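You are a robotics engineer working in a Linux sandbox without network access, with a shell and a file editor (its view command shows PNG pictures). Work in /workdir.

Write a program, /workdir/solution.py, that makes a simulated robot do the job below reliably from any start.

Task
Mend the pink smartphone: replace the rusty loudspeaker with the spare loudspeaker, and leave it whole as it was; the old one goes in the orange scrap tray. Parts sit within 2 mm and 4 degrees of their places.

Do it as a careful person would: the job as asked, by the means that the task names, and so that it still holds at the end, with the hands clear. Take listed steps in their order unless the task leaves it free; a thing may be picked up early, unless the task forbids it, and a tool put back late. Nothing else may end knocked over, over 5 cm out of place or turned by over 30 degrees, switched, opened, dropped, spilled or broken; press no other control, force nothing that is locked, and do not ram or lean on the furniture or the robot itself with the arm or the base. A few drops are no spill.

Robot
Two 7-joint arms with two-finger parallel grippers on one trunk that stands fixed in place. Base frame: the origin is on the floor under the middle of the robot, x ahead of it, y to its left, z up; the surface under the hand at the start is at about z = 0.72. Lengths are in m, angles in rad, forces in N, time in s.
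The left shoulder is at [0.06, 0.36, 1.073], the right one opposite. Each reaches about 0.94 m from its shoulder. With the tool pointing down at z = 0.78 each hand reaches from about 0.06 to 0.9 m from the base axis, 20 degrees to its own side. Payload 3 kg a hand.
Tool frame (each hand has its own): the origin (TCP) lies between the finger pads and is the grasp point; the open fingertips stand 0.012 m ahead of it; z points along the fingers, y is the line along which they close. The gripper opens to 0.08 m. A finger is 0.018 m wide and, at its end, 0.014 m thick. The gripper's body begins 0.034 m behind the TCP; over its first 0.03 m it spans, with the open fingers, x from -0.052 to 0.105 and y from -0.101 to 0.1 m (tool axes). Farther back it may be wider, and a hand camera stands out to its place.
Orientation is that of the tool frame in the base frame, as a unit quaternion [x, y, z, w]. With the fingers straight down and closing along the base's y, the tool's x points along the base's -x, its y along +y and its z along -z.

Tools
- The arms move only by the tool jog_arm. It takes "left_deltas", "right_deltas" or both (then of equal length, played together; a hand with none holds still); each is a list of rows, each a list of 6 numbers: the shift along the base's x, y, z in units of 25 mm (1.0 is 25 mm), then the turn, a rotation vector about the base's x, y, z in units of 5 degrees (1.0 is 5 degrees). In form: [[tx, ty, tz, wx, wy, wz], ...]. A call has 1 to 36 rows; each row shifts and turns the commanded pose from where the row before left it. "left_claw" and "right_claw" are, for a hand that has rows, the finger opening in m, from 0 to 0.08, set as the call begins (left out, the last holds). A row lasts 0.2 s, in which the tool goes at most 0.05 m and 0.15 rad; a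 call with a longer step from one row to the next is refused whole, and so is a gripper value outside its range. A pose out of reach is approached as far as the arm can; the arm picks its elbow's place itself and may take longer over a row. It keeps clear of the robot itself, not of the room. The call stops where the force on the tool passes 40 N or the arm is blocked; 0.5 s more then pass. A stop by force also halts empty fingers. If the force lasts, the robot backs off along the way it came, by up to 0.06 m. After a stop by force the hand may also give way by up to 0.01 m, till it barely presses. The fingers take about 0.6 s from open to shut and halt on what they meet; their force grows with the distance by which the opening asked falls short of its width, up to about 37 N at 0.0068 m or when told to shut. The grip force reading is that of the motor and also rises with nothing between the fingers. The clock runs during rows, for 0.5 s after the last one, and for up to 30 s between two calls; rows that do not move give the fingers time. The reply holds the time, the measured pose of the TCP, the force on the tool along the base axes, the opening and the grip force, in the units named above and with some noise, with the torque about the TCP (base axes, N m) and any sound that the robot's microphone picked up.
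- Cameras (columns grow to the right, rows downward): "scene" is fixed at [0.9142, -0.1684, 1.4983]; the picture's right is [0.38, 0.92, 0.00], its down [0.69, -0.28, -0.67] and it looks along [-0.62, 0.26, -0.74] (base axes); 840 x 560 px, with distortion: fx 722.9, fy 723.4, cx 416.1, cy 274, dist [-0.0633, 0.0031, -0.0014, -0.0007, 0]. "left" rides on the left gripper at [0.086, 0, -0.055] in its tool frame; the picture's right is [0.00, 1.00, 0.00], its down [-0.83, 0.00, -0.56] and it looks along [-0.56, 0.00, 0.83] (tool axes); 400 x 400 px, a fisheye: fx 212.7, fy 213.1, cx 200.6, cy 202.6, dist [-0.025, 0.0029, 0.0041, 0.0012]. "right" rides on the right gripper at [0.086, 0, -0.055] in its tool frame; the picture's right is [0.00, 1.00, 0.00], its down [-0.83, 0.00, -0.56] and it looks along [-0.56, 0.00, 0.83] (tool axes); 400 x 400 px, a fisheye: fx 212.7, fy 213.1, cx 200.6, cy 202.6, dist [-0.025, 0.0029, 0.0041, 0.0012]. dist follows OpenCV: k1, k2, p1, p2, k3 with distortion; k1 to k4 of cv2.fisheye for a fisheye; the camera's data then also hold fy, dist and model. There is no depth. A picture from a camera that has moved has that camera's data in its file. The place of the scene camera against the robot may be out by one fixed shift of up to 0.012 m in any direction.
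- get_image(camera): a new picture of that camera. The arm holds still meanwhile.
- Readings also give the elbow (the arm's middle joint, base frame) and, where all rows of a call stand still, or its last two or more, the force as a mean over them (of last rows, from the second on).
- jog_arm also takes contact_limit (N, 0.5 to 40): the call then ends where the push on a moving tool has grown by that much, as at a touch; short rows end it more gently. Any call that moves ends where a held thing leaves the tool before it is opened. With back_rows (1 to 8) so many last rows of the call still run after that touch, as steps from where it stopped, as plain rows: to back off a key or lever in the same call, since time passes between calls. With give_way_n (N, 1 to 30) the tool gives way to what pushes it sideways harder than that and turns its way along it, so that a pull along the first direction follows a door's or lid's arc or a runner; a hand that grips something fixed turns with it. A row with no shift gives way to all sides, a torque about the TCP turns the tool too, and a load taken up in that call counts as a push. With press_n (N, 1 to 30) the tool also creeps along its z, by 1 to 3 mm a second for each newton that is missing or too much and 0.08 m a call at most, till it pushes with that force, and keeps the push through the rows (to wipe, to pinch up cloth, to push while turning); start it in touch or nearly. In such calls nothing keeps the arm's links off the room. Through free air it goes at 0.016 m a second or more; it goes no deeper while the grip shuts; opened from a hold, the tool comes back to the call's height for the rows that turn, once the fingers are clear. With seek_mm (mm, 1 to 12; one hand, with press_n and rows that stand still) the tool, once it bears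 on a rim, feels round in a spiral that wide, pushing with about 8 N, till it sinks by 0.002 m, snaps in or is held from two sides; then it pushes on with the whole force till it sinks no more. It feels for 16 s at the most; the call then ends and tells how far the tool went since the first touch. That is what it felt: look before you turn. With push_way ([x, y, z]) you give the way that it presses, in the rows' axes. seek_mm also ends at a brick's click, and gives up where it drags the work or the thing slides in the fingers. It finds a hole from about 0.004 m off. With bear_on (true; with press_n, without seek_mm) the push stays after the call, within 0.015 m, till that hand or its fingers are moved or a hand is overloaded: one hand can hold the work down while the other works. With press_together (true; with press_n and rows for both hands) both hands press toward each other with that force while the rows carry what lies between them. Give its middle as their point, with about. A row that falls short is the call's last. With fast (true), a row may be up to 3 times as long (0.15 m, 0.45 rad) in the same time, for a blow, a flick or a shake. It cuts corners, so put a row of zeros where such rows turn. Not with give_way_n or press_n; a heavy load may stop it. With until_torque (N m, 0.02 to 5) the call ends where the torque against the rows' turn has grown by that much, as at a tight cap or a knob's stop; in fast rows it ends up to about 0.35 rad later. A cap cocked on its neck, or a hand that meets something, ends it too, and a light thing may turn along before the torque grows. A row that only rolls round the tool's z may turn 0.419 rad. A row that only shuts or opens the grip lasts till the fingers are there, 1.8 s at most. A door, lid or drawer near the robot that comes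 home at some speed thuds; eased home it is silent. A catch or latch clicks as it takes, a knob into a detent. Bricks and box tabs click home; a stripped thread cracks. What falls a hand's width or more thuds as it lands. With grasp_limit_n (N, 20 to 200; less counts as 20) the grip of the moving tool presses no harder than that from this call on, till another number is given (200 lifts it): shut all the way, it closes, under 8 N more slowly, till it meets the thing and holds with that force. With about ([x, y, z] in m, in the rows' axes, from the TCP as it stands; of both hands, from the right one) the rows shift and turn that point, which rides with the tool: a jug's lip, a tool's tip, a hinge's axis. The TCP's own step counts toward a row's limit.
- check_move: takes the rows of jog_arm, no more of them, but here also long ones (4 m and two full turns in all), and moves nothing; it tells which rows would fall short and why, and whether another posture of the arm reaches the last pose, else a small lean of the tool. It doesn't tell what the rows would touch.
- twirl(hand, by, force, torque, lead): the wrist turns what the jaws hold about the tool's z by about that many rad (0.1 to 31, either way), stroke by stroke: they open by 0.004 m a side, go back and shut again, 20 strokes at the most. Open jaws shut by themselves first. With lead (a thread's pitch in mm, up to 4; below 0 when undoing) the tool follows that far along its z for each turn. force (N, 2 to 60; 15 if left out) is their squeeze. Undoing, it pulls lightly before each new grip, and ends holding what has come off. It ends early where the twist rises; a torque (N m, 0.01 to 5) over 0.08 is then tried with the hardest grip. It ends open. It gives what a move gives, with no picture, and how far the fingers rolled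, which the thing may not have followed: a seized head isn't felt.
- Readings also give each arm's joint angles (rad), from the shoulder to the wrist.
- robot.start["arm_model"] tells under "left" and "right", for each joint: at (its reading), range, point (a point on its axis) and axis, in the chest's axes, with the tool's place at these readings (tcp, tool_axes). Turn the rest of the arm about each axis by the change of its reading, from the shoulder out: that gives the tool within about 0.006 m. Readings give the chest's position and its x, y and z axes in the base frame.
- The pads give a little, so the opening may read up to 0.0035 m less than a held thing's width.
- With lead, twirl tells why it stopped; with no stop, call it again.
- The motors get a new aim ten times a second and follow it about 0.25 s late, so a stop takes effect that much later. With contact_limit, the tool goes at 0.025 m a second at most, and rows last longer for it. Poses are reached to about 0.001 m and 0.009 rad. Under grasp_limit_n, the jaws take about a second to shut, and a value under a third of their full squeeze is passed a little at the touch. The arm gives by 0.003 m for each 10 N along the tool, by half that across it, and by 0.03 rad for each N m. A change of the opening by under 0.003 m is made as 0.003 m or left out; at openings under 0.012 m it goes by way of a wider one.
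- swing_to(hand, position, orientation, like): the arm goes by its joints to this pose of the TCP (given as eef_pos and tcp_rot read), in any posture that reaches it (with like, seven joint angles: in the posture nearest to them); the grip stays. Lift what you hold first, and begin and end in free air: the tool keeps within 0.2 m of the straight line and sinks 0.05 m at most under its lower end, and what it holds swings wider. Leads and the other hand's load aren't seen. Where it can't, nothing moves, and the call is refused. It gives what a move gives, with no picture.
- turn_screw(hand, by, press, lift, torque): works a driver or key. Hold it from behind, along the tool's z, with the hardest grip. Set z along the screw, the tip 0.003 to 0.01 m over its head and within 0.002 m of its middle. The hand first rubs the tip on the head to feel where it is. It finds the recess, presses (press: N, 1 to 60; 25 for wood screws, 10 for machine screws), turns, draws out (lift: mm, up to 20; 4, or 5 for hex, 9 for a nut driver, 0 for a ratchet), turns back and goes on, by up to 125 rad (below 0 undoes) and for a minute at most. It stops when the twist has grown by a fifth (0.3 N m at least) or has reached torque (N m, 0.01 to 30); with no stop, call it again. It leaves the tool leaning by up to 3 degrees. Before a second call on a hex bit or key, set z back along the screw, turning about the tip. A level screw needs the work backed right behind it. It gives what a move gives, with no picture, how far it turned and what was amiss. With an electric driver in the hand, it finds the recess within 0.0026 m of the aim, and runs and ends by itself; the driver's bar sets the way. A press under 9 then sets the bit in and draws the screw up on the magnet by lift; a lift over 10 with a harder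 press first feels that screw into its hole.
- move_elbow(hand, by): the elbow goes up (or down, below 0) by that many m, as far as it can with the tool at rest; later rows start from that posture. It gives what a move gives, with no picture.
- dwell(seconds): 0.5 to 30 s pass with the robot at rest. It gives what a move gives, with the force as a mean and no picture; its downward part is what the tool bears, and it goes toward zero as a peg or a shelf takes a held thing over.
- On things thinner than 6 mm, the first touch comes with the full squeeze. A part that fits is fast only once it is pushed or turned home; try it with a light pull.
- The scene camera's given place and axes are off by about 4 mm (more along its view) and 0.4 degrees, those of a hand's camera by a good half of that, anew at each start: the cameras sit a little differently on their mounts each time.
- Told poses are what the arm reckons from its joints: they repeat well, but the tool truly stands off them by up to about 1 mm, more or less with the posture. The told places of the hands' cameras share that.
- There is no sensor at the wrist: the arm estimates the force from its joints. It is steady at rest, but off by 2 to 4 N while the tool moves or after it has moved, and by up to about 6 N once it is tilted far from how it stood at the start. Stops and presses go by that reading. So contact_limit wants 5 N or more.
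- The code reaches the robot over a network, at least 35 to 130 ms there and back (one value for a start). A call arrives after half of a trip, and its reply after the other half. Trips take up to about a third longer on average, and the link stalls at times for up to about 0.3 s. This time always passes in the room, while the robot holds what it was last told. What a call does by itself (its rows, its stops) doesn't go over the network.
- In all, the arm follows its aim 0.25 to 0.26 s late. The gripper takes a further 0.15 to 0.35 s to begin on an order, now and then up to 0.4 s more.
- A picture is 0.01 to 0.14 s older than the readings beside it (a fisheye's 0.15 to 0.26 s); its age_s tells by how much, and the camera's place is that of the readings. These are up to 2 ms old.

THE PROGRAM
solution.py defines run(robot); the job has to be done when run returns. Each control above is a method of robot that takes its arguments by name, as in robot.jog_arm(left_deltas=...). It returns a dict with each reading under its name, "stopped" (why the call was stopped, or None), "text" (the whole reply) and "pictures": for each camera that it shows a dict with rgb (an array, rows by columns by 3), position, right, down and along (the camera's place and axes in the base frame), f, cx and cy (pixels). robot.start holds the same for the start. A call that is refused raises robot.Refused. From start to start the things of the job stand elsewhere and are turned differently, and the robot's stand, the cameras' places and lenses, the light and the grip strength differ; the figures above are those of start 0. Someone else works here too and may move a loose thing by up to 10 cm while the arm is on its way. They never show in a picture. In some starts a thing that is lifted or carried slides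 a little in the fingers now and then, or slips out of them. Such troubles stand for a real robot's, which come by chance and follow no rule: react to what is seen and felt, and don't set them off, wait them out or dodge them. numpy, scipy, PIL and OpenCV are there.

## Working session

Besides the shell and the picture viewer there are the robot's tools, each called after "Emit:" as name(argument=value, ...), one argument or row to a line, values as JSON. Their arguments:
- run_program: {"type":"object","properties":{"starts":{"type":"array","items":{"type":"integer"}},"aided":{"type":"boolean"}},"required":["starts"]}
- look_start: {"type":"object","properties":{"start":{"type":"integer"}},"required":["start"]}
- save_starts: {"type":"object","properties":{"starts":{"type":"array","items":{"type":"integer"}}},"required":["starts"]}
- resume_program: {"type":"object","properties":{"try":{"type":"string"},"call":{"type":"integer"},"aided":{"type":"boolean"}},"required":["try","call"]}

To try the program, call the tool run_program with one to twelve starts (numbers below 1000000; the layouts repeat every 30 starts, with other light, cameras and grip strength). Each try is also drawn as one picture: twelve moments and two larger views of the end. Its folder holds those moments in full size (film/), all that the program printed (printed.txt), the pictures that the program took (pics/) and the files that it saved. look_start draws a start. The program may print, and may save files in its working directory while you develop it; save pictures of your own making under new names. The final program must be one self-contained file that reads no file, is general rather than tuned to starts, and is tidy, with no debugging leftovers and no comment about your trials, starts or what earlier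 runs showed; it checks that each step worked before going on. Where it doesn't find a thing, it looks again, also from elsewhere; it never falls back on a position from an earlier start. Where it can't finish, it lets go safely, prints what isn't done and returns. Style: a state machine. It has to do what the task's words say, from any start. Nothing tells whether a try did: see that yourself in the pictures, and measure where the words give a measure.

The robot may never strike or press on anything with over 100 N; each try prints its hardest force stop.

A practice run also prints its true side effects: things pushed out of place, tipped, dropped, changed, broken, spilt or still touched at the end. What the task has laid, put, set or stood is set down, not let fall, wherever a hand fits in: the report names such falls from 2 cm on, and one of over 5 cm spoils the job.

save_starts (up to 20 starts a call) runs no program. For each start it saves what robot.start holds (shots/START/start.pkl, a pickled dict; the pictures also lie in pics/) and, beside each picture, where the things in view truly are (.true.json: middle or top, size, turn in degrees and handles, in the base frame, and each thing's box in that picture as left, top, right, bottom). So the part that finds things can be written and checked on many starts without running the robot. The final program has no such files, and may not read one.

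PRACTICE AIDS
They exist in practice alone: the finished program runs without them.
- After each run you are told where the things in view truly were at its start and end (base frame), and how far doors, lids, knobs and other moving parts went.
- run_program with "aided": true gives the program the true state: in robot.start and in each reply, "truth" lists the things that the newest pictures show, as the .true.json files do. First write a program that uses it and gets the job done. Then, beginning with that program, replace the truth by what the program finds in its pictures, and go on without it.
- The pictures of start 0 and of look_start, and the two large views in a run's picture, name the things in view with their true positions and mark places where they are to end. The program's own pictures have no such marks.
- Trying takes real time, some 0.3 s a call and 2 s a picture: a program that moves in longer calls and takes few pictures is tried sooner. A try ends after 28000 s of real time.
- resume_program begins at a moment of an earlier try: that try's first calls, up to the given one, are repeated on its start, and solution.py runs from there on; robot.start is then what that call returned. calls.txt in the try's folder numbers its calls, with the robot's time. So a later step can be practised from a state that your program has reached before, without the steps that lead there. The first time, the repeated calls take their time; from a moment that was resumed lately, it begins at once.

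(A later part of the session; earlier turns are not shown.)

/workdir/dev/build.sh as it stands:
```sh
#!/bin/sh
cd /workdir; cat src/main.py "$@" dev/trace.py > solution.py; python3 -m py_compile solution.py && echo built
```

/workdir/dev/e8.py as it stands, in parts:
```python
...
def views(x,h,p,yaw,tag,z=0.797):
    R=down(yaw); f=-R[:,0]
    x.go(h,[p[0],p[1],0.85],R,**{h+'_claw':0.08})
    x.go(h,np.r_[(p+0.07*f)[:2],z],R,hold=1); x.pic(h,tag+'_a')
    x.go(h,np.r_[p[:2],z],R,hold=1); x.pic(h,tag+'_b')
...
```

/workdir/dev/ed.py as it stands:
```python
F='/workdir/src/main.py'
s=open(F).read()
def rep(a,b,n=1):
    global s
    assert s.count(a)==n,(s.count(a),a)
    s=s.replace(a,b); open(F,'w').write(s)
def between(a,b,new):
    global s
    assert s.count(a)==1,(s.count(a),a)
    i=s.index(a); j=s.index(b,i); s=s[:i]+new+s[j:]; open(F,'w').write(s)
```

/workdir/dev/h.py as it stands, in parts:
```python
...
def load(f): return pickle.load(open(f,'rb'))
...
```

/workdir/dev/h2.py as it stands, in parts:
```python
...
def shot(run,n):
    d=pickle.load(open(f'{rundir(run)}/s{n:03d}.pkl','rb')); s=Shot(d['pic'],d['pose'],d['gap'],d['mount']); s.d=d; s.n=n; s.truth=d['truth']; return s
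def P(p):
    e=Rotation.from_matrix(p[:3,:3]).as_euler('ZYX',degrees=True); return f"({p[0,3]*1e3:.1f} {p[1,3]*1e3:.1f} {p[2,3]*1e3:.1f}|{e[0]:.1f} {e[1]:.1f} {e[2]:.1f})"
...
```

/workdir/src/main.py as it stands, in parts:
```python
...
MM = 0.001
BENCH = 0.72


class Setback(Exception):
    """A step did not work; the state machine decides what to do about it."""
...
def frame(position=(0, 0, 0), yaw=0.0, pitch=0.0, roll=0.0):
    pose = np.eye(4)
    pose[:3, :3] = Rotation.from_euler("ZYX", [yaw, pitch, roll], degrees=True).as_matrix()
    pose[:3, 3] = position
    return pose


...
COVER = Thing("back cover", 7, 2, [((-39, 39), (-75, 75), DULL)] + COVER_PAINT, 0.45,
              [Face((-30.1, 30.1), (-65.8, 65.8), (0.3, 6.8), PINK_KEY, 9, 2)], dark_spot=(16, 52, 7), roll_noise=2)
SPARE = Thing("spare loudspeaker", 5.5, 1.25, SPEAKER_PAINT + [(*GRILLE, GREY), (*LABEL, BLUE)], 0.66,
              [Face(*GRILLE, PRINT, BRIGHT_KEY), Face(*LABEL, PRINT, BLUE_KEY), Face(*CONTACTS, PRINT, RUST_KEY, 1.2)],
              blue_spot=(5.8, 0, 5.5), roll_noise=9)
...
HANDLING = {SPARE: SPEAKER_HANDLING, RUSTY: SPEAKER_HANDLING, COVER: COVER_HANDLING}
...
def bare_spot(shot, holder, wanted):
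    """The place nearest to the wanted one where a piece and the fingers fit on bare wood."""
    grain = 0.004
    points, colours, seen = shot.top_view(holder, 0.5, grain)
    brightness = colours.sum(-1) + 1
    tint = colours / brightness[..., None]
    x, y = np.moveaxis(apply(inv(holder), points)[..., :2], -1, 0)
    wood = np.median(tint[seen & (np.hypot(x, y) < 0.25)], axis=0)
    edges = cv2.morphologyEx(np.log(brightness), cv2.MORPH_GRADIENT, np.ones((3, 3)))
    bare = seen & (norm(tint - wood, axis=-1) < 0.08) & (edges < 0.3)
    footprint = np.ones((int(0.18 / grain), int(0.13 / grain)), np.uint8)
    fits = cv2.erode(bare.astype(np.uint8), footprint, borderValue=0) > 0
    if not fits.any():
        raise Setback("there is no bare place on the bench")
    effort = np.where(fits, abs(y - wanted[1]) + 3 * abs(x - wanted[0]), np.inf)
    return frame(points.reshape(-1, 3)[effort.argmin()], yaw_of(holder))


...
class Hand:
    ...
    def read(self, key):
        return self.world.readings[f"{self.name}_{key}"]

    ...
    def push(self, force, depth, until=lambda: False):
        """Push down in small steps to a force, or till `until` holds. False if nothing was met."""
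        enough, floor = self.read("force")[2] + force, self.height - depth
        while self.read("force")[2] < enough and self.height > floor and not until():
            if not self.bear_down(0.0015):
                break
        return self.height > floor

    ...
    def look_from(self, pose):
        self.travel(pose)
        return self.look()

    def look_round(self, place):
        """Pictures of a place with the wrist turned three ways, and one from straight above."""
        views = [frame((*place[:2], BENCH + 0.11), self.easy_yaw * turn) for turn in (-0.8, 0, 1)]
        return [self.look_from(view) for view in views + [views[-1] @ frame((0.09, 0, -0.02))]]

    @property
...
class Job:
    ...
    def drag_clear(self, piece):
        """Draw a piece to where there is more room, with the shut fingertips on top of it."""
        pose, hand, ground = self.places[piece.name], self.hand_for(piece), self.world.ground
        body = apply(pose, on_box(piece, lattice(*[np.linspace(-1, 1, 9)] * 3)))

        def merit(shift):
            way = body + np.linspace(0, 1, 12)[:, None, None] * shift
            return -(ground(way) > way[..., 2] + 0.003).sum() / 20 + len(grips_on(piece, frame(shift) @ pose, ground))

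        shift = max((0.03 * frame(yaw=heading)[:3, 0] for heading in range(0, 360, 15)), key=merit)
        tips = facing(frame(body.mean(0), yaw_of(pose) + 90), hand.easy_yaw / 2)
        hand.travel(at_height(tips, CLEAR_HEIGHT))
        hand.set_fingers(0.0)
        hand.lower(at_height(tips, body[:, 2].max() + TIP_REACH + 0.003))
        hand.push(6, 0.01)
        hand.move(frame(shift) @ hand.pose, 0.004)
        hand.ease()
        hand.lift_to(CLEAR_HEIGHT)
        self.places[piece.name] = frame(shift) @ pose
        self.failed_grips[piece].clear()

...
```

Emit:
run_program(
  starts=[3],
  aided=true,
)

```text
start 3: the program ran to its end; ended at 224 s after 94 calls; force stops 0; side effects: none; picture: runs/026_start3/film.png
truly, at the start (base frame, m): spare loudspeaker middle [0.421, -0.236, 0.731], turned -110.0 degrees; pink back cover middle [0.4, -0.08, 0.758], turned -90.0 degrees; orange scrap tray top [0.37, 0.1, 0.724], turned -90.0 degrees; alcohol pump dish middle [0.7, -0.015, 0.805], slid to -0.0 (shut 0.0, open 0.004); battery charger plug middle [0.56, -0.458, 0.805], turned -180.0 degrees; charge key middle [0.516, -0.275, 0.742], slid to -0.0 (shut 0.0, open 0.002); black circuit board middle [0.55, 0.135, 0.721], turned 82.0 degrees; gold glass back middle [0.555, 0.0, 0.728], turned -180.0 degrees; gold phone middle [0.555, 0.0, 0.723], turned -180.0 degrees; battery charger middle [0.555, -0.23, 0.732], turned -90.0 degrees; repair ticket middle [0.412, -0.345, 0.748], turned -90.0 degrees; alcohol dispenser middle [0.7, -0.015, 0.759], turned -90.0 degrees; battery charger cord middle [0.572, -0.386, 0.732]; loudspeaker rest middle [0.421, -0.236, 0.724], turned -110.0 degrees; wipes box middle [0.748, 0.145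, 0.761], turned 133.0 degrees; orange scrap tray middle [0.37, 0.1, 0.732], turned -90.0 degrees
truly, at the end (base frame, m): spare loudspeaker middle [0.421, -0.236, 0.731], turned -110.0 degrees; pink back cover middle [0.401, -0.08, 0.758], turned -89.0 degrees; orange scrap tray top [0.37, 0.1, 0.724], turned -90.0 degrees; phone holder middle [0.401, -0.08, 0.74], turned -89.0 degrees; loudspeaker rest middle [0.421, -0.236, 0.724], turned -110.0 degrees; orange scrap tray middle [0.37, 0.1, 0.732], turned -90.0 degrees; charge key middle [0.516, -0.275, 0.742], slid to -0.0 (shut 0.0, open 0.002); repair ticket middle [0.412, -0.345, 0.748], turned -90.0 degrees; battery charger middle [0.555, -0.23, 0.732], turned -90.0 degrees; gold glass back middle [0.555, 0.0, 0.728], turned -180.0 degrees; gold phone middle [0.555, 0.0, 0.723], turned -180.0 degrees; microfibre cloth middle [0.546, 0.573, 0.723], its own corners [[0.615, 0.506, 0.723], [0.611, 0.636, 0.725], [0.481, 0.637, 0.723], [0.485, 0.508, 0.723]], 100% lying open; teal phone middle [0.565, 0.41, 0.724], turned 86.0 degrees; flat phone battery middle [0.63, -0.107, 0.722], turned 90.0 degrees; flat phone battery lead middle [0.651, -0.158, 0.723], turned to -0.1 degrees (shut -10.0, open 170.0); black circuit board middle [0.55, 0.135, 0.721], turned 82.0 degrees
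truly, parts that move: alcohol pump dish slides from 0 (shut) to 4 (open) mm: -0 at the start, -0 to -0 on the way, -0 at the end; charge key slides from 0 (shut) to 2 (open) mm: -0 at the start, -0 to -0 on the way, -0 at the end; heat dial turns from 0 (shut) to 270 (open) degrees: 0 at the start, 0 to 0 on the way, 0 at the end; new phone battery pull tab turns from -9 (shut) to 180 (open) degrees: -9 at the start, -9 to -9 on the way, -9 at the end; flat phone battery lead turns from -10 (shut) to 170 (open) degrees: -0.1 at the start, -0.1 to -0.1 on the way, -0.1 at the end
0.27 -0.23 ['FAIL 9mm [-0. -0.  0.] [-0.9  0.   1.6  3.  -0.4  0.1 -0.6] ', 'FAIL 67mm [-0. -0.  0.] [-1.   0.1  1.6  3.  -0.5  0.1 -0.5] ', 'FAIL 12mm [16. -2. -2.] [-1.7  0.7  2.   3.  -0.9  0.8  0.8] ', 'FAIL 41mm [89.  8.  0.] [-1.7  0.7  2.   3.  -0.9  0.8  0.8] ', 'FAIL 41mm [17.  8.  0.] [-1.7  0.7  2.   3.  -0.9  0.8  0.8] ', 'FAIL 41mm [-73.   8.   0.] [-1.7  0.7  2.   3.  -0.9  0.8  0.8] ', 'ok', 'ok', 'FAIL 4mm [ -0. -46.   0.] [ 2.9 -0.5 -2.   2.8  2.  -0.6 -2.8] ']
0.305 -0.23 ['ok', 'ok', 'ok', 'ok', 'ok', 'ok', 'ok', 'ok', 'ok']
0.34 -0.23 ['ok', 'ok', 'ok', 'ok', 'ok', 'ok', 'ok', 'ok', 'ok']
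0.27 -0.12 ['ok', 'ok', 'ok', 'ok', 'ok', 'ok', 'ok', 'ok', 'FAIL 2mm [  0. -41.  -0.] [ 1.5  0.5 -0.7  2.3 -2.7 -0.6  2.1] ']
0.305 -0.12 ['ok', 'ok', 'ok', 'ok', 'ok', 'ok', 'ok', 'ok', 'ok']
0.34 -0.12 ['ok', 'ok', 'ok', 'ok', 'ok', 'ok', 'ok', 'ok', 'ok']
```

```bash
cd /workdir && ls shots | tr '\n' ' '; python3 - <<'E'
import json,glob,numpy as np
for d in sorted(glob.glob('shots/*'),key=lambda s:int(s.split('/')[1])):
    f=glob.glob(d+'/**/*scene*.true.json',recursive=True)
    if not f: continue
    t=json.load(open(f[0])); t=t if isinstance(t,list) else t.get('things',t)
    g={x['name']:x for x in t if 'centre' in x or 'middle' in x}
    def c(n):
        return np.array(g[n].get('centre',g[n].get('middle'))) if n in g else np.full(3,np.nan)
    s,p=c('spare loudspeaker'),c('pink back cover')
    print(d,p[:2],(s-p)[:2].round(3),'dist',np.hypot(s[0]-.06,s[1]+.36).round(3), g.get('spare loudspeaker',{}).get('yaw'))
E
```

```text
0 1 10 11 12 13 14 15 16 17 18 19 2 3 30 31 32 33 34 35 36 37 38 39 4 40 41 42 43 44 45 46 47 48 49 5 6 7 8 9 shots/0 [ 0.5  -0.03] [-0.085 -0.195] dist 0.38 -69.0
shots/1 [ 0.45 -0.03] [-0.114 -0.082] dist 0.371 -64.0
shots/2 [ 0.5  -0.08] [ 0.016 -0.174] dist 0.468 -98.0
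shots/3 [ 0.4  -0.08] [ 0.021 -0.156] dist 0.382 -110.0
shots/4 [ 0.5  -0.03] [-0.133 -0.037] dist 0.424 -118.0
shots/5 [0.4  0.02] [ 0.046 -0.147] dist 0.451 -98.0
shots/6 [0.4  0.07] [-0.051 -0.169] dist 0.389 -95.0
shots/7 [0.5  0.02] [-0.089 -0.185] dist 0.402 -125.0
shots/8 [0.45 0.07] [-0.136 -0.104] dist 0.413 -128.0
shots/9 [ 0.55 -0.03] [-0.091 -0.186] dist 0.424 -110.0
shots/10 [ 0.55 -0.08] [ 0.051 -0.15 ] dist 0.556 -113.0
shots/11 [ 0.45 -0.03] [ 0.091 -0.049] dist 0.557 -79.0
shots/12 [ 0.55 -0.08] [-0.083 -0.194] dist 0.416 -106.0
shots/13 [ 0.55 -0.13] [-0.075 -0.15 ] dist 0.423 -103.0
shots/14 [ 0.45 -0.03] [ 0.129 -0.041] dist 0.594 -107.0
shots/15 [ 0.55 -0.08] [-0.099 -0.043] dist 0.457 -121.0
shots/16 [0.5  0.02] [-0.06  -0.141] dist 0.449 -74.0
shots/17 [0.4  0.02] [-0.089 -0.062] dist 0.405 -86.0
shots/18 [0.4  0.02] [-0.098 -0.043] dist 0.415 -59.0
shots/19 [ 0.45 -0.03] [ 0.029 -0.146] dist 0.458 -111.0
shots/30 [ 0.5  -0.03] [-0.085 -0.195] dist 0.38 -69.0
shots/31 [ 0.45 -0.03] [-0.114 -0.082] dist 0.371 -64.0
shots/32 [ 0.5  -0.08] [ 0.016 -0.174] dist 0.468 -98.0
shots/33 [ 0.4  -0.08] [ 0.021 -0.155] dist 0.382 -110.0
shots/34 [ 0.5  -0.03] [-0.133 -0.037] dist 0.424 -118.0
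shots/35 [0.4  0.02] [ 0.046 -0.147] dist 0.451 -98.0
shots/36 [0.4  0.07] [-0.051 -0.169] dist 0.389 -95.0
shots/37 [0.5  0.02] [-0.089 -0.185] dist 0.402 -125.0
shots/38 [0.45 0.07] [-0.136 -0.104] dist 0.413 -128.0
shots/39 [ 0.55 -0.03] [-0.091 -0.185] dist 0.425 -110.0
shots/40 [ 0.55 -0.08] [ 0.051 -0.15 ] dist 0.556 -113.0
shots/41 [ 0.45 -0.03] [ 0.091 -0.049] dist 0.557 -79.0
shots/42 [ 0.55 -0.08] [-0.083 -0.194] dist 0.416 -106.0
shots/43 [ 0.55 -0.13] [-0.075 -0.15 ] dist 0.423 -103.0
shots/44 [ 0.45 -0.03] [ 0.129 -0.041] dist 0.594 -107.0
shots/45 [ 0.55 -0.08] [-0.099 -0.043] dist 0.457 -121.0
shots/46 [0.5  0.02] [-0.06  -0.141] dist 0.449 -74.0
shots/47 [0.4  0.02] [-0.089 -0.062] dist 0.405 -86.0
shots/48 [0.4  0.02] [-0.098 -0.043] dist 0.415 -59.0
shots/49 [ 0.45 -0.03] [ 0.029 -0.146] dist 0.458 -111.0
```

```bash
cd /workdir/dev && cp ../src/main.py main_v3.py && python3 - <<'E'
from ed import *
rep('''    fits = cv2.erode(bare.astype(np.uint8), footprint, borderValue=0) > 0
''','''    fits = cv2.erode(bare.astype(np.uint8), footprint, borderValue=0) > 0
    fits &= norm(abs(points[..., :2]) - SHOULDER, axis=-1) > LEAST_REACH
''',1)
rep('''BENCH = 0.72
''','''BENCH = 0.72
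SHOULDER = (0.06, 0.36)         # x and y of the left one; the right one is opposite
LEAST_REACH = 0.3               # the arm cannot fold its hand much nearer to the shoulder
''',1)
rep('''        return [self.look_from(view) for view in views + [views[-1] @ frame((0.09, 0, -0.02))]]
''','''        shots = []
        for view in views + [views[-1] @ frame((0.09, 0, -0.02))]:
            with suppress(Setback):
                shots.append(self.look_from(view))
        if len(shots) < 3:
            raise Setback(f"the {self.name} hand cannot get round the place to look at it")
        return shots
''',1)
rep("hand.push(6, 0.01)","hand.push(6, 0.025)",1)
E
cat > w10.py <<'E'
from h2 import *
import re
for log in sorted(glob.glob('/workdir/runs/02[345]*/log.txt')):
    run=os.path.dirname(log); seen=set()
    for m in re.finditer(r'\[(\d+) \d+s\]   spot (.*)',open(log).read()):
        s=shot(run,int(m[1])); st=s.d['state']; holder=s.d['places']['phone']
        if st in seen: continue
        seen.add(st)
        piece=SPARE if 'spare' in st else COVER
        try: p=P(inv(holder)@bare_spot(s,holder,HANDLING[piece].aside))
        except Setback as e: p=e
        if str(p)[:12]!=m[2][:12] : print(run[-11:],st,P(holder),m[2],'->',p)
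E
python3 w10.py
```

```text
023_start17 find room to right the spare (398.9 19.4 720.0|-0.2 0.0 0.0) (-128.0 -172.0 0.0|0.0 0.0 0.0) -> (-120.0 -172.0 0.0|0.0 0.0 0.0)
024_start19 find other room (450.1 -30.2 720.0|-0.0 0.0 0.0) (-96.0 332.0 0.0|-0.0 0.0 0.0) -> (-108.0 40.0 0.0|-0.0 0.0 0.0)
/025_start3 find room to right the spare (399.8 -79.6 720.0|0.0 0.0 0.0) (-128.0 -148.0 0.0|-0.0 0.0 0.0) -> (-128.0 -64.0 0.0|-0.0 0.0 0.0)
```

```bash
cd /workdir && dev/build.sh
```

```text
built
```

Emit:
run_program(
  starts=[61,64,68,71,74,75,77,78],
  aided=true,
)

```text
start 61: the program ran to its end; ended at 380 s after 278 calls; force stops 0; side effects: none; picture: runs/027_start61/film.png
truly, at the start (base frame, m): spare loudspeaker middle [0.336, -0.112, 0.731], turned -64.0 degrees; pink back cover middle [0.45, -0.03, 0.758], turned -90.0 degrees; orange scrap tray top [0.42, 0.15, 0.724], turned -90.0 degrees; battery charger plug middle [0.61, -0.408, 0.805], turned -180.0 degrees; charge key middle [0.566, -0.225, 0.742], slid to -0.0 (shut 0.0, open 0.002); battery charger middle [0.605, -0.18, 0.732], turned -90.0 degrees; battery charger cord middle [0.622, -0.336, 0.732]; repair ticket middle [0.462, -0.295, 0.748], turned -90.0 degrees; heat dial middle [0.748, -0.175, 0.75], turned to 0.0 degrees (shut 0.0, open 270.0); flat phone battery middle [0.68, -0.057, 0.722], turned 90.0 degrees; black circuit board middle [0.6, 0.185, 0.721], turned 82.0 degrees; phone hot plate middle [0.825, -0.15, 0.756], turned -90.0 degrees; alcohol pump dish middle [0.75, 0.035, 0.805], slid to -0.0 (shut 0.0, open 0.004); phone hot plate plug middle [0.84, -0.408, 0.805], turned -180.0 degrees; phone holder middle [0.45, -0.03, 0.74], turned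 -90.0 degrees; gold glass back middle [0.605, 0.05, 0.728], turned -180.0 degrees
truly, at the end (base frame, m): pink back cover middle [0.45, -0.03, 0.758], turned -90.0 degrees; rusty loudspeaker middle [0.419, 0.15, 0.727], turned -90.0 degrees; orange scrap tray top [0.42, 0.15, 0.724], turned -90.0 degrees; teal phone middle [0.615, 0.46, 0.724], turned 86.0 degrees; repair ticket middle [0.462, -0.295, 0.748], turned -90.0 degrees; microfibre cloth middle [0.596, 0.623, 0.723], its own corners [[0.665, 0.556, 0.723], [0.661, 0.686, 0.725], [0.531, 0.687, 0.723], [0.535, 0.558, 0.723]], 100% lying open; red phone middle [0.615, 0.35, 0.724], turned 98.0 degrees; battery charger cord middle [0.622, -0.336, 0.732]; charge key middle [0.566, -0.225, 0.742], slid to -0.0 (shut 0.0, open 0.002); white back cover middle [0.785, 0.535, 0.722], turned 94.0 degrees; battery charger middle [0.605, -0.18, 0.732], turned -90.0 degrees; orange scrap tray middle [0.42, 0.15, 0.732], turned -90.0 degrees; steel screw dish middle [0.785, 0.395, 0.728], turned 90.0 degrees; black circuit board middle [0.6, 0.185, 0.721], turned 82.0 degrees; phone hot plate plug middle [0.84, -0.408, 0.805], turned -180.0 degrees
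truly, parts that move: charge key slides from 0 (shut) to 2 (open) mm: -0 at the start, -0 to -0 on the way, -0 at the end; heat dial turns from 0 (shut) to 270 (open) degrees: 0 at the start, 0 to 0 on the way, 0 at the end; alcohol pump dish slides from 0 (shut) to 4 (open) mm: -0 at the start, -0 to -0 on the way, -0 at the end; flat phone battery lead turns from -10 (shut) to 170 (open) degrees: -0.1 at the start, -0.1 to -0.1 on the way, -0.1 at the end; new phone battery pull tab turns from -9 (shut) to 180 (open) degrees: -9 at the start, -9 to -9 on the way, -9 at the end; hot plate power key slides from 0 (shut) to 2 (open) mm: -0 at the start, -0 to -0 on the way, -0 at the end; charger spring pin slides from 0 (shut) to 1 (open) mm: -0 at the start, -0 to -0 on the way, -0 at the end
Done: the spare is in, the cover is on and the rusty loudspeaker lies in the tray.

start 64: the program ran to its end; ended at 441 s after 328 calls; force stops 3, the hardest at 44 N; side effects: none; picture: runs/027_start64/film.png
truly, at the start (base frame, m): spare loudspeaker middle [0.367, -0.067, 0.731], turned -118.0 degrees; pink back cover middle [0.5, -0.03, 0.758], turned -90.0 degrees; orange scrap tray top [0.47, 0.15, 0.724], turned -90.0 degrees; battery charger plug middle [0.66, -0.408, 0.805], turned -180.0 degrees; orange scrap tray middle [0.47, 0.15, 0.732], turned -90.0 degrees; charge key middle [0.616, -0.225, 0.742], slid to -0.0 (shut 0.0, open 0.002); black circuit board middle [0.65, 0.185, 0.721], turned 82.0 degrees; battery charger middle [0.655, -0.18, 0.732], turned -90.0 degrees; battery charger cord middle [0.672, -0.336, 0.732]; heat dial middle [0.798, -0.175, 0.75], turned to 0.0 degrees (shut 0.0, open 270.0); gold glass back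 middle [0.655, 0.05, 0.728], turned -180.0 degrees; gold phone middle [0.655, 0.05, 0.723], turned -180.0 degrees; repair ticket middle [0.512, -0.295, 0.748], turned -90.0 degrees; phone holder middle [0.5, -0.03, 0.74], turned -90.0 degrees; red phone middle [0.665, 0.35, 0.724], turned 98.0 degrees; alcohol pump dish middle [0.8, 0.035, 0.805], slid to -0.0 (shut 0.0, open 0.004)
truly, at the end (base frame, m): pink back cover middle [0.5, -0.03, 0.758], turned -90.0 degrees; rusty loudspeaker middle [0.469, 0.152, 0.727], turned -89.0 degrees; orange scrap tray top [0.47, 0.15, 0.724], turned -90.0 degrees; battery charger plug middle [0.66, -0.408, 0.805], turned -180.0 degrees; repair ticket middle [0.512, -0.295, 0.748], turned -90.0 degrees; teal phone middle [0.665, 0.46, 0.724], turned 86.0 degrees; red phone middle [0.665, 0.35, 0.724], turned 98.0 degrees; battery charger cord middle [0.672, -0.336, 0.732]; charge key middle [0.616, -0.225, 0.742], slid to -0.0 (shut 0.0, open 0.002); orange scrap tray middle [0.47, 0.15, 0.732], turned -90.0 degrees
truly, parts that move: charge key slides from 0 (shut) to 2 (open) mm: -0 at the start, -0 to -0 on the way, -0 at the end; heat dial turns from 0 (shut) to 270 (open) degrees: 0 at the start, 0 to 0 on the way, 0 at the end; alcohol pump dish slides from 0 (shut) to 4 (open) mm: -0 at the start, -0 to -0 on the way, -0 at the end; flat phone battery lead turns from -10 (shut) to 170 (open) degrees: -0.1 at the start, -0.1 to -0.1 on the way, -0.1 at the end; new phone battery pull tab turns from -9 (shut) to 180 (open) degrees: -9 at the start, -9 to -9 on the way, -9 at the end; hot plate power key slides from 0 (shut) to 2 (open) mm: -0 at the start, -0 to -0 on the way, -0 at the end; charger spring pin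 slides from 0 (shut) to 1 (open) mm: -0 at the start, -0 to -0 on the way, -0 at the end
bring the spare: the spare loudspeaker slipped out of the fingers
press the spare: the spare loudspeaker did not snap in
Done: the spare is in, the cover is on and the rusty loudspeaker lies in the tray.

start 68: the program ran to its end; ended at 351 s after 242 calls; force stops 1, the hardest at 40 N; side effects: none; picture: runs/027_start68/film.png
truly, at the start (base frame, m): spare loudspeaker middle [0.314, -0.034, 0.731], turned -128.0 degrees; pink back cover middle [0.45, 0.07, 0.758], turned -90.0 degrees; orange scrap tray top [0.42, 0.25, 0.724], turned -90.0 degrees; charge key middle [0.566, -0.125, 0.742], slid to -0.0 (shut 0.0, open 0.002); repair ticket middle [0.462, -0.195, 0.748], turned -90.0 degrees; battery charger middle [0.605, -0.08, 0.732], turned -90.0 degrees; phone holder middle [0.45, 0.07, 0.74], turned -90.0 degrees; loudspeaker rest middle [0.314, -0.034, 0.724], turned -128.0 degrees; battery charger plug middle [0.61, -0.308, 0.805], turned -180.0 degrees; red phone middle [0.615, 0.45, 0.724], turned 98.0 degrees; battery charger cord middle [0.622, -0.236, 0.732]; flat phone battery middle [0.68, 0.044, 0.722], turned 90.0 degrees; heat dial middle [0.748, -0.075, 0.75], turned to 0.0 degrees (shut 0.0, open 270.0); black circuit board middle [0.6, 0.285, 0.721], turned 82.0 degrees; gold glass back middle [0.605, 0.15, 0.728], turned -180.0 degrees; teal phone middle [0.615, 0.56, 0.724], turned 86.0 degrees
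truly, at the end (base frame, m): pink back cover middle [0.45, 0.07, 0.758], turned -90.0 degrees; rusty loudspeaker middle [0.421, 0.249, 0.727], turned -90.0 degrees; orange scrap tray top [0.42, 0.25, 0.724], turned -90.0 degrees; red phone middle [0.615, 0.45, 0.724], turned 98.0 degrees; battery charger plug middle [0.61, -0.308, 0.805], turned -180.0 degrees; teal phone middle [0.615, 0.56, 0.724], turned 86.0 degrees; orange scrap tray middle [0.42, 0.25, 0.732], turned -90.0 degrees; black circuit board middle [0.6, 0.285, 0.721], turned 82.0 degrees; repair ticket middle [0.462, -0.195, 0.748], turned -90.0 degrees; battery charger cord middle [0.622, -0.236, 0.732]; steel screw dish middle [0.785, 0.495, 0.728], turned 90.0 degrees
truly, parts that move: charge key slides from 0 (shut) to 2 (open) mm: -0 at the start, -0 to -0 on the way, -0 at the end; heat dial turns from 0 (shut) to 270 (open) degrees: 0 at the start, 0 to 0 on the way, 0 at the end; hot plate power key slides from 0 (shut) to 2 (open) mm: -0 at the start, -0 to -0 on the way, -0 at the end; alcohol pump dish slides from 0 (shut) to 4 (open) mm: -0 at the start, -0 to -0 on the way, -0 at the end; flat phone battery lead turns from -10 (shut) to 170 (open) degrees: -0.1 at the start, -0.1 to -0.1 on the way, -0.1 at the end; charger spring pin slides from 0 (shut) to 1 (open) mm: -0 at the start, -0 to -0 on the way, -0 at the end
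Done: the spare is in, the cover is on and the rusty loudspeaker lies in the tray.

start 71: the program ran to its end; ended at 347 s after 251 calls; force stops 1, the hardest at 40 N; side effects: none; picture: runs/027_start71/film.png
truly, at the start (base frame, m): spare loudspeaker middle [0.541, -0.079, 0.731], turned -79.0 degrees; pink back cover middle [0.45, -0.03, 0.758], turned -90.0 degrees; orange scrap tray top [0.42, 0.15, 0.724], turned -90.0 degrees; charge key middle [0.566, -0.225, 0.742], slid to -0.0 (shut 0.0, open 0.002); battery charger plug middle [0.61, -0.408, 0.805], turned -180.0 degrees; battery charger middle [0.605, -0.18, 0.732], turned -90.0 degrees; battery charger cord middle [0.622, -0.336, 0.732]; repair ticket middle [0.462, -0.295, 0.748], turned -90.0 degrees; heat dial middle [0.748, -0.175, 0.75], turned to 0.0 degrees (shut 0.0, open 270.0); flat phone battery lead middle [0.701, -0.108, 0.723], turned to -0.1 degrees (shut -10.0, open 170.0); orange scrap tray middle [0.42, 0.15, 0.732], turned -90.0 degrees; black circuit board middle [0.6, 0.185, 0.721], turned 82.0 degrees; flat phone battery middle [0.68, -0.057, 0.722], turned 90.0 degrees; phone hot plate middle [0.825, -0.15, 0.756], turned -90.0 degrees; gold glass back middle [0.605, 0.05, 0.728], turned -180.0 degrees; gold phone middle [0.605, 0.05, 0.723], turned -180.0 degrees
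truly, at the end (base frame, m): pink back cover middle [0.45, -0.031, 0.758], turned -90.0 degrees; rusty loudspeaker middle [0.42, 0.152, 0.727], turned -90.0 degrees; orange scrap tray top [0.42, 0.15, 0.724], turned -90.0 degrees; battery charger plug middle [0.61, -0.408, 0.805], turned -180.0 degrees; teal phone middle [0.615, 0.46, 0.724], turned 86.0 degrees; repair ticket middle [0.462, -0.295, 0.748], turned -90.0 degrees; microfibre cloth middle [0.596, 0.623, 0.723], its own corners [[0.665, 0.556, 0.723], [0.661, 0.686, 0.725], [0.531, 0.687, 0.723], [0.535, 0.558, 0.723]], 100% lying open; red phone middle [0.615, 0.35, 0.724], turned 98.0 degrees; battery charger cord middle [0.622, -0.336, 0.732]; charge key middle [0.566, -0.225, 0.742], slid to -0.0 (shut 0.0, open 0.002); white back cover middle [0.785, 0.535, 0.722], turned 94.0 degrees; battery charger middle [0.605, -0.18, 0.732], turned -90.0 degrees; orange scrap tray middle [0.42, 0.15, 0.732], turned -90.0 degrees; steel screw dish middle [0.785, 0.395, 0.728], turned 90.0 degrees; black circuit board middle [0.6, 0.185, 0.721], turned 82.0 degrees; phone hot plate plug middle [0.84, -0.408, 0.805], turned -180.0 degrees
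truly, parts that move: charge key slides from 0 (shut) to 2 (open) mm: -0 at the start, -0 to -0 on the way, -0 at the end; heat dial turns from 0 (shut) to 270 (open) degrees: 0 at the start, 0 to 0 on the way, 0 at the end; flat phone battery lead turns from -10 (shut) to 170 (open) degrees: -0.1 at the start, -0.1 to -0.1 on the way, -0.1 at the end; alcohol pump dish slides from 0 (shut) to 4 (open) mm: -0 at the start, -0 to -0 on the way, -0 at the end; new phone battery pull tab turns from -9 (shut) to 180 (open) degrees: -9 at the start, -9 to -9 on the way, -9 at the end; hot plate power key slides from 0 (shut) to 2 (open) mm: -0 at the start, -0 to -0 on the way, -0 at the end; charger spring pin slides from 0 (shut) to 1 (open) mm: -0 at the start, -0 to -0 on the way, -0 at the end
Done: the spare is in, the cover is on and the rusty loudspeaker lies in the tray.

start 74: the program ran to its end; ended at 352 s after 253 calls; force stops 0; side effects: none; picture: runs/027_start74/film.png
truly, at the start (base frame, m): spare loudspeaker middle [0.579, -0.071, 0.731], turned -107.0 degrees; pink back cover middle [0.45, -0.03, 0.758], turned -90.0 degrees; orange scrap tray top [0.42, 0.15, 0.724], turned -90.0 degrees; battery charger plug middle [0.61, -0.408, 0.805], turned -180.0 degrees; charge key middle [0.566, -0.225, 0.742], slid to -0.0 (shut 0.0, open 0.002); battery charger cord middle [0.622, -0.336, 0.732]; red phone middle [0.615, 0.35, 0.724], turned 98.0 degrees; repair ticket middle [0.462, -0.295, 0.748], turned -90.0 degrees; battery charger middle [0.605, -0.18, 0.732], turned -90.0 degrees; black circuit board middle [0.6, 0.185, 0.721], turned 82.0 degrees; teal phone middle [0.615, 0.46, 0.724], turned 86.0 degrees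; wipes box middle [0.798, 0.195, 0.761], turned 133.0 degrees; heat dial middle [0.748, -0.175, 0.75], turned to 0.0 degrees (shut 0.0, open 270.0); phone hot plate plug middle [0.84, -0.408, 0.805], turned -180.0 degrees; black port tester middle [0.798, 0.195, 0.736], turned 136.0 degrees; steel screw dish middle [0.785, 0.395, 0.728], turned 90.0 degrees
truly, at the end (base frame, m): pink back cover middle [0.45, -0.03, 0.758], turned -90.0 degrees; rusty loudspeaker middle [0.42, 0.15, 0.727], turned -90.0 degrees; orange scrap tray top [0.42, 0.15, 0.724], turned -90.0 degrees; battery charger plug middle [0.61, -0.408, 0.805], turned -180.0 degrees; teal phone middle [0.615, 0.46, 0.724], turned 86.0 degrees; repair ticket middle [0.462, -0.295, 0.748], turned -90.0 degrees; microfibre cloth middle [0.596, 0.623, 0.723], its own corners [[0.664, 0.556, 0.723], [0.66, 0.686, 0.725], [0.531, 0.687, 0.723], [0.535, 0.558, 0.723]], 100% lying open; red phone middle [0.615, 0.35, 0.724], turned 98.0 degrees; battery charger cord middle [0.622, -0.336, 0.732]; charge key middle [0.566, -0.225, 0.742], slid to -0.0 (shut 0.0, open 0.002); white back cover middle [0.785, 0.535, 0.722], turned 94.0 degrees; orange scrap tray middle [0.42, 0.15, 0.732], turned -90.0 degrees; battery charger middle [0.605, -0.18, 0.732], turned -90.0 degrees; steel screw dish middle [0.785, 0.395, 0.728], turned 90.0 degrees; black circuit board middle [0.6, 0.185, 0.721], turned 82.0 degrees; phone hot plate plug middle [0.84, -0.408, 0.805], turned -180.0 degrees
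truly, parts that move: charge key slides from 0 (shut) to 2 (open) mm: -0 at the start, -0 to -0 on the way, -0 at the end; heat dial turns from 0 (shut) to 270 (open) degrees: 0 at the start, 0 to 0 on the way, 0 at the end; flat phone battery lead turns from -10 (shut) to 170 (open) degrees: -0.1 at the start, -0.1 to -0.1 on the way, -0.1 at the end; alcohol pump dish slides from 0 (shut) to 4 (open) mm: -0 at the start, -0 to -0 on the way, -0 at the end; new phone battery pull tab turns from -9 (shut) to 180 (open) degrees: -9 at the start, -9 to -9 on the way, -9 at the end; hot plate power key slides from 0 (shut) to 2 (open) mm: -0 at the start, -0 to -0 on the way, -0 at the end; charger spring pin slides from 0 (shut) to 1 (open) mm: -0 at the start, -0 to -0 on the way, -0 at the end
Done: the spare is in, the cover is on and the rusty loudspeaker lies in the tray.

start 75: the program ran to its end; ended at 368 s after 274 calls; force stops 0; side effects: none; picture: runs/027_start75/film.png
truly, at the start (base frame, m): spare loudspeaker middle [0.451, -0.123, 0.731], turned -121.0 degrees; pink back cover middle [0.55, -0.08, 0.758], turned -90.0 degrees; orange scrap tray top [0.52, 0.1, 0.724], turned -90.0 degrees; repair ticket middle [0.562, -0.345, 0.748], turned -90.0 degrees; charge key middle [0.666, -0.275, 0.742], slid to -0.0 (shut 0.0, open 0.002); loudspeaker rest middle [0.451, -0.123, 0.724], turned -121.0 degrees; battery charger plug middle [0.71, -0.458, 0.805], turned -180.0 degrees; battery charger middle [0.705, -0.23, 0.732], turned -90.0 degrees; phone holder middle [0.55, -0.08, 0.74], turned -90.0 degrees; battery charger cord middle [0.722, -0.386, 0.732]; black circuit board middle [0.7, 0.135, 0.721], turned 82.0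 degrees; red phone middle [0.715, 0.3, 0.724], turned 98.0 degrees; orange scrap tray middle [0.52, 0.1, 0.732], turned -90.0 degrees; teal phone middle [0.715, 0.41, 0.724], turned 86.0 degrees; gold glass back middle [0.705, 0.0, 0.728], turned -180.0 degrees; wipes box middle [0.898, 0.145, 0.761], turned 133.0 degrees
truly, at the end (base frame, m): pink back cover middle [0.55, -0.08, 0.758], turned -90.0 degrees; rusty loudspeaker middle [0.519, 0.1, 0.727], turned -89.0 degrees; orange scrap tray top [0.52, 0.1, 0.724], turned -90.0 degrees; repair ticket middle [0.562, -0.345, 0.748], turned -90.0 degrees; battery charger plug middle [0.71, -0.458, 0.805], turned -180.0 degrees; microfibre cloth middle [0.696, 0.573, 0.723], its own corners [[0.764, 0.506, 0.723], [0.76, 0.636, 0.725], [0.631, 0.638, 0.723], [0.635, 0.508, 0.723]], 100% lying open; teal phone middle [0.715, 0.41, 0.724], turned 86.0 degrees; battery charger cord middle [0.722, -0.386, 0.732]; charge key middle [0.666, -0.275, 0.742], slid to -0.0 (shut 0.0, open 0.002); red phone middle [0.715, 0.3, 0.724], turned 98.0 degrees; battery charger middle [0.705, -0.23, 0.732], turned -90.0 degrees
truly, parts that move: charge key slides from 0 (shut) to 2 (open) mm: -0 at the start, -0 to -0 on the way, -0 at the end; heat dial turns from 0 (shut) to 270 (open) degrees: 0 at the start, 0 to 0 on the way, 0 at the end; alcohol pump dish slides from 0 (shut) to 4 (open) mm: -0 at the start, -0 to -0 on the way, -0 at the end; flat phone battery lead turns from -10 (shut) to 170 (open) degrees: -0.1 at the start, -0.1 to -0.1 on the way, -0.1 at the end; hot plate power key slides from 0 (shut) to 2 (open) mm: -0 at the start, -0 to -0 on the way, -0 at the end; charger spring pin slides from 0 (shut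) to 1 (open) mm: -0 at the start, -0 to -0 on the way, -0 at the end
Done: the spare is in, the cover is on and the rusty loudspeaker lies in the tray.

start 77: the program ran to its end; ended at 374 s after 271 calls; force stops 0; side effects: none; picture: runs/027_start77/film.png
truly, at the start (base frame, m): spare loudspeaker middle [0.311, -0.042, 0.731], turned -86.0 degrees; pink back cover middle [0.4, 0.02, 0.758], turned -90.0 degrees; orange scrap tray top [0.37, 0.2, 0.724], turned -90.0 degrees; heat dial middle [0.698, -0.125, 0.75], turned to 0.0 degrees (shut 0.0, open 270.0); black circuit board middle [0.55, 0.235, 0.721], turned 82.0 degrees; battery charger plug middle [0.56, -0.358, 0.805], turned -180.0 degrees; orange scrap tray middle [0.37, 0.2, 0.732], turned -90.0 degrees; phone hot plate plug middle [0.79, -0.358, 0.805], turned -180.0 degrees; phone hot plate middle [0.775, -0.1, 0.756], turned -90.0 degrees; gold glass back middle [0.555, 0.1, 0.728], turned -180.0 degrees; gold phone middle [0.555, 0.1, 0.723], turned -180.0 degrees; battery charger middle [0.555, -0.13, 0.732], turned -90.0 degrees; charge key middle [0.516, -0.175, 0.742], slid to -0.0 (shut 0.0, open 0.002); red phone middle [0.565, 0.4, 0.724], turned 98.0 degrees; battery charger cord middle [0.572, -0.286, 0.732]; alcohol pump dish middle [0.7, 0.085, 0.805], slid to -0.0 (shut 0.0, open 0.004)
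truly, at the end (base frame, m): pink back cover middle [0.4, 0.02, 0.758], turned -90.0 degrees; rusty loudspeaker middle [0.37, 0.201, 0.727], turned -90.0 degrees; orange scrap tray top [0.37, 0.2, 0.724], turned -90.0 degrees; battery charger plug middle [0.56, -0.358, 0.805], turned -180.0 degrees; teal phone middle [0.565, 0.51, 0.724], turned 86.0 degrees; red phone middle [0.565, 0.4, 0.724], turned 98.0 degrees; battery charger cord middle [0.572, -0.286, 0.732]; repair ticket middle [0.412, -0.245, 0.748], turned -90.0 degrees; black circuit board middle [0.55, 0.235, 0.721], turned 82.0 degrees; steel screw dish middle [0.735, 0.445, 0.728], turned 90.0 degrees; orange scrap tray middle [0.37, 0.2, 0.732], turned -90.0 degrees; charge key middle [0.516, -0.175, 0.742], slid to -0.0 (shut 0.0, open 0.002); wipes box middle [0.748, 0.245, 0.761], turned 133.0 degrees
truly, parts that move: heat dial turns from 0 (shut) to 270 (open) degrees: 0 at the start, 0 to 0 on the way, 0 at the end; charge key slides from 0 (shut) to 2 (open) mm: -0 at the start, -0 to -0 on the way, -0 at the end; alcohol pump dish slides from 0 (shut) to 4 (open) mm: -0 at the start, -0 to -0 on the way, -0 at the end; screen cleaner spray trigger turns from 0 (shut) to 20 (open) degrees: -0 at the start, -0 to -0 on the way, -0 at the end; flat phone battery lead turns from -10 (shut) to 170 (open) degrees: -0.1 at the start, -0.1 to -0.1 on the way, -0.1 at the end; new phone battery pull tab turns from -9 (shut) to 180 (open) degrees: -9 at the start, -9 to -9 on the way, -9 at the end; hot plate power key slides from 0 (shut) to 2 (open) mm: -0 at the start, -0 to -0 on the way, -0 at the end; charger spring pin slides from 0 (shut) to 1 (open) mm: -0 at the start, -0 to -0 on the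 way, -0 at the end
bring the cover: the back cover slipped out of the fingers
press the cover: the back cover does not lie on its seat
Done: the spare is in, the cover is on and the rusty loudspeaker lies in the tray.

start 78: the program ran to its end; ended at 393 s after 282 calls; force stops 0; side effects: none; picture: runs/027_start78/film.png
truly, at the start (base frame, m): spare loudspeaker middle [0.302, -0.023, 0.731], turned -59.0 degrees; pink back cover middle [0.4, 0.02, 0.758], turned -90.0 degrees; orange scrap tray top [0.37, 0.2, 0.724], turned -90.0 degrees; battery charger plug middle [0.56, -0.358, 0.805], turned -180.0 degrees; heat dial middle [0.698, -0.125, 0.75], turned to 0.0 degrees (shut 0.0, open 270.0); charge key middle [0.516, -0.175, 0.742], slid to -0.0 (shut 0.0, open 0.002); battery charger middle [0.555, -0.13, 0.732], turned -90.0 degrees; black circuit board middle [0.55, 0.235, 0.721], turned 82.0 degrees; battery charger cord middle [0.572, -0.286, 0.732]; phone hot plate middle [0.775, -0.1, 0.756], turned -90.0 degrees; orange scrap tray middle [0.37, 0.2, 0.732], turned -90.0 degrees; phone hot plate plug middle [0.79, -0.358, 0.805], turned -180.0 degrees; flat phone battery lead middle [0.651, -0.058, 0.723], turned to -0.1 degrees (shut -10.0, open 170.0); red phone middle [0.565, 0.4, 0.724], turned 98.0 degrees; flat phone battery middle [0.63, -0.006, 0.722], turned 90.0 degrees; repair ticket middle [0.412, -0.245, 0.748], turned -90.0 degrees
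truly, at the end (base frame, m): pink back cover middle [0.4, 0.02, 0.758], turned -90.0 degrees; rusty loudspeaker middle [0.369, 0.201, 0.727], turned -90.0 degrees; orange scrap tray top [0.37, 0.2, 0.724], turned -90.0 degrees; battery charger plug middle [0.56, -0.358, 0.805], turned -180.0 degrees; teal phone middle [0.565, 0.51, 0.724], turned 86.0 degrees; red phone middle [0.565, 0.4, 0.724], turned 98.0 degrees; microfibre cloth middle [0.546, 0.673, 0.723], its own corners [[0.614, 0.606, 0.723], [0.61, 0.736, 0.725], [0.481, 0.737, 0.723], [0.485, 0.608, 0.723]], 100% lying open; battery charger cord middle [0.572, -0.286, 0.732]; repair ticket middle [0.412, -0.245, 0.748], turned -90.0 degrees; black circuit board middle [0.55, 0.235, 0.721], turned 82.0 degrees; orange scrap tray middle [0.37, 0.2, 0.732], turned -90.0 degrees; charge key middle [0.516, -0.175, 0.742], slid to -0.0 (shut 0.0, open 0.002); phone hot plate plug middle [0.79, -0.358, 0.805], turned -180.0 degrees; new phone battery middle [0.681, 0.73, 0.722], turned -180.0 degrees
truly, parts that move: heat dial turns from 0 (shut) to 270 (open) degrees: 0 at the start, 0 to 0 on the way, 0 at the end; charge key slides from 0 (shut) to 2 (open) mm: -0 at the start, -0 to -0 on the way, -0 at the end; flat phone battery lead turns from -10 (shut) to 170 (open) degrees: -0.1 at the start, -0.1 to -0.1 on the way, -0.1 at the end; alcohol pump dish slides from 0 (shut) to 4 (open) mm: -0 at the start, -0 to -0 on the way, -0 at the end; new phone battery pull tab turns from -9 (shut) to 180 (open) degrees: -9 at the start, -9 to -9 on the way, -9 at the end; hot plate power key slides from 0 (shut) to 2 (open) mm: -0 at the start, -0 to -0 on the way, -0 at the end; charger spring pin slides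 from 0 (shut) to 1 (open) mm: -0 at the start, -0 to -0 on the way, -0 at the end
look at the spare: the spare loudspeaker cannot be gripped squarely as it lies
Done: the spare is in, the cover is on and the rusty loudspeaker lies in the tray.
```

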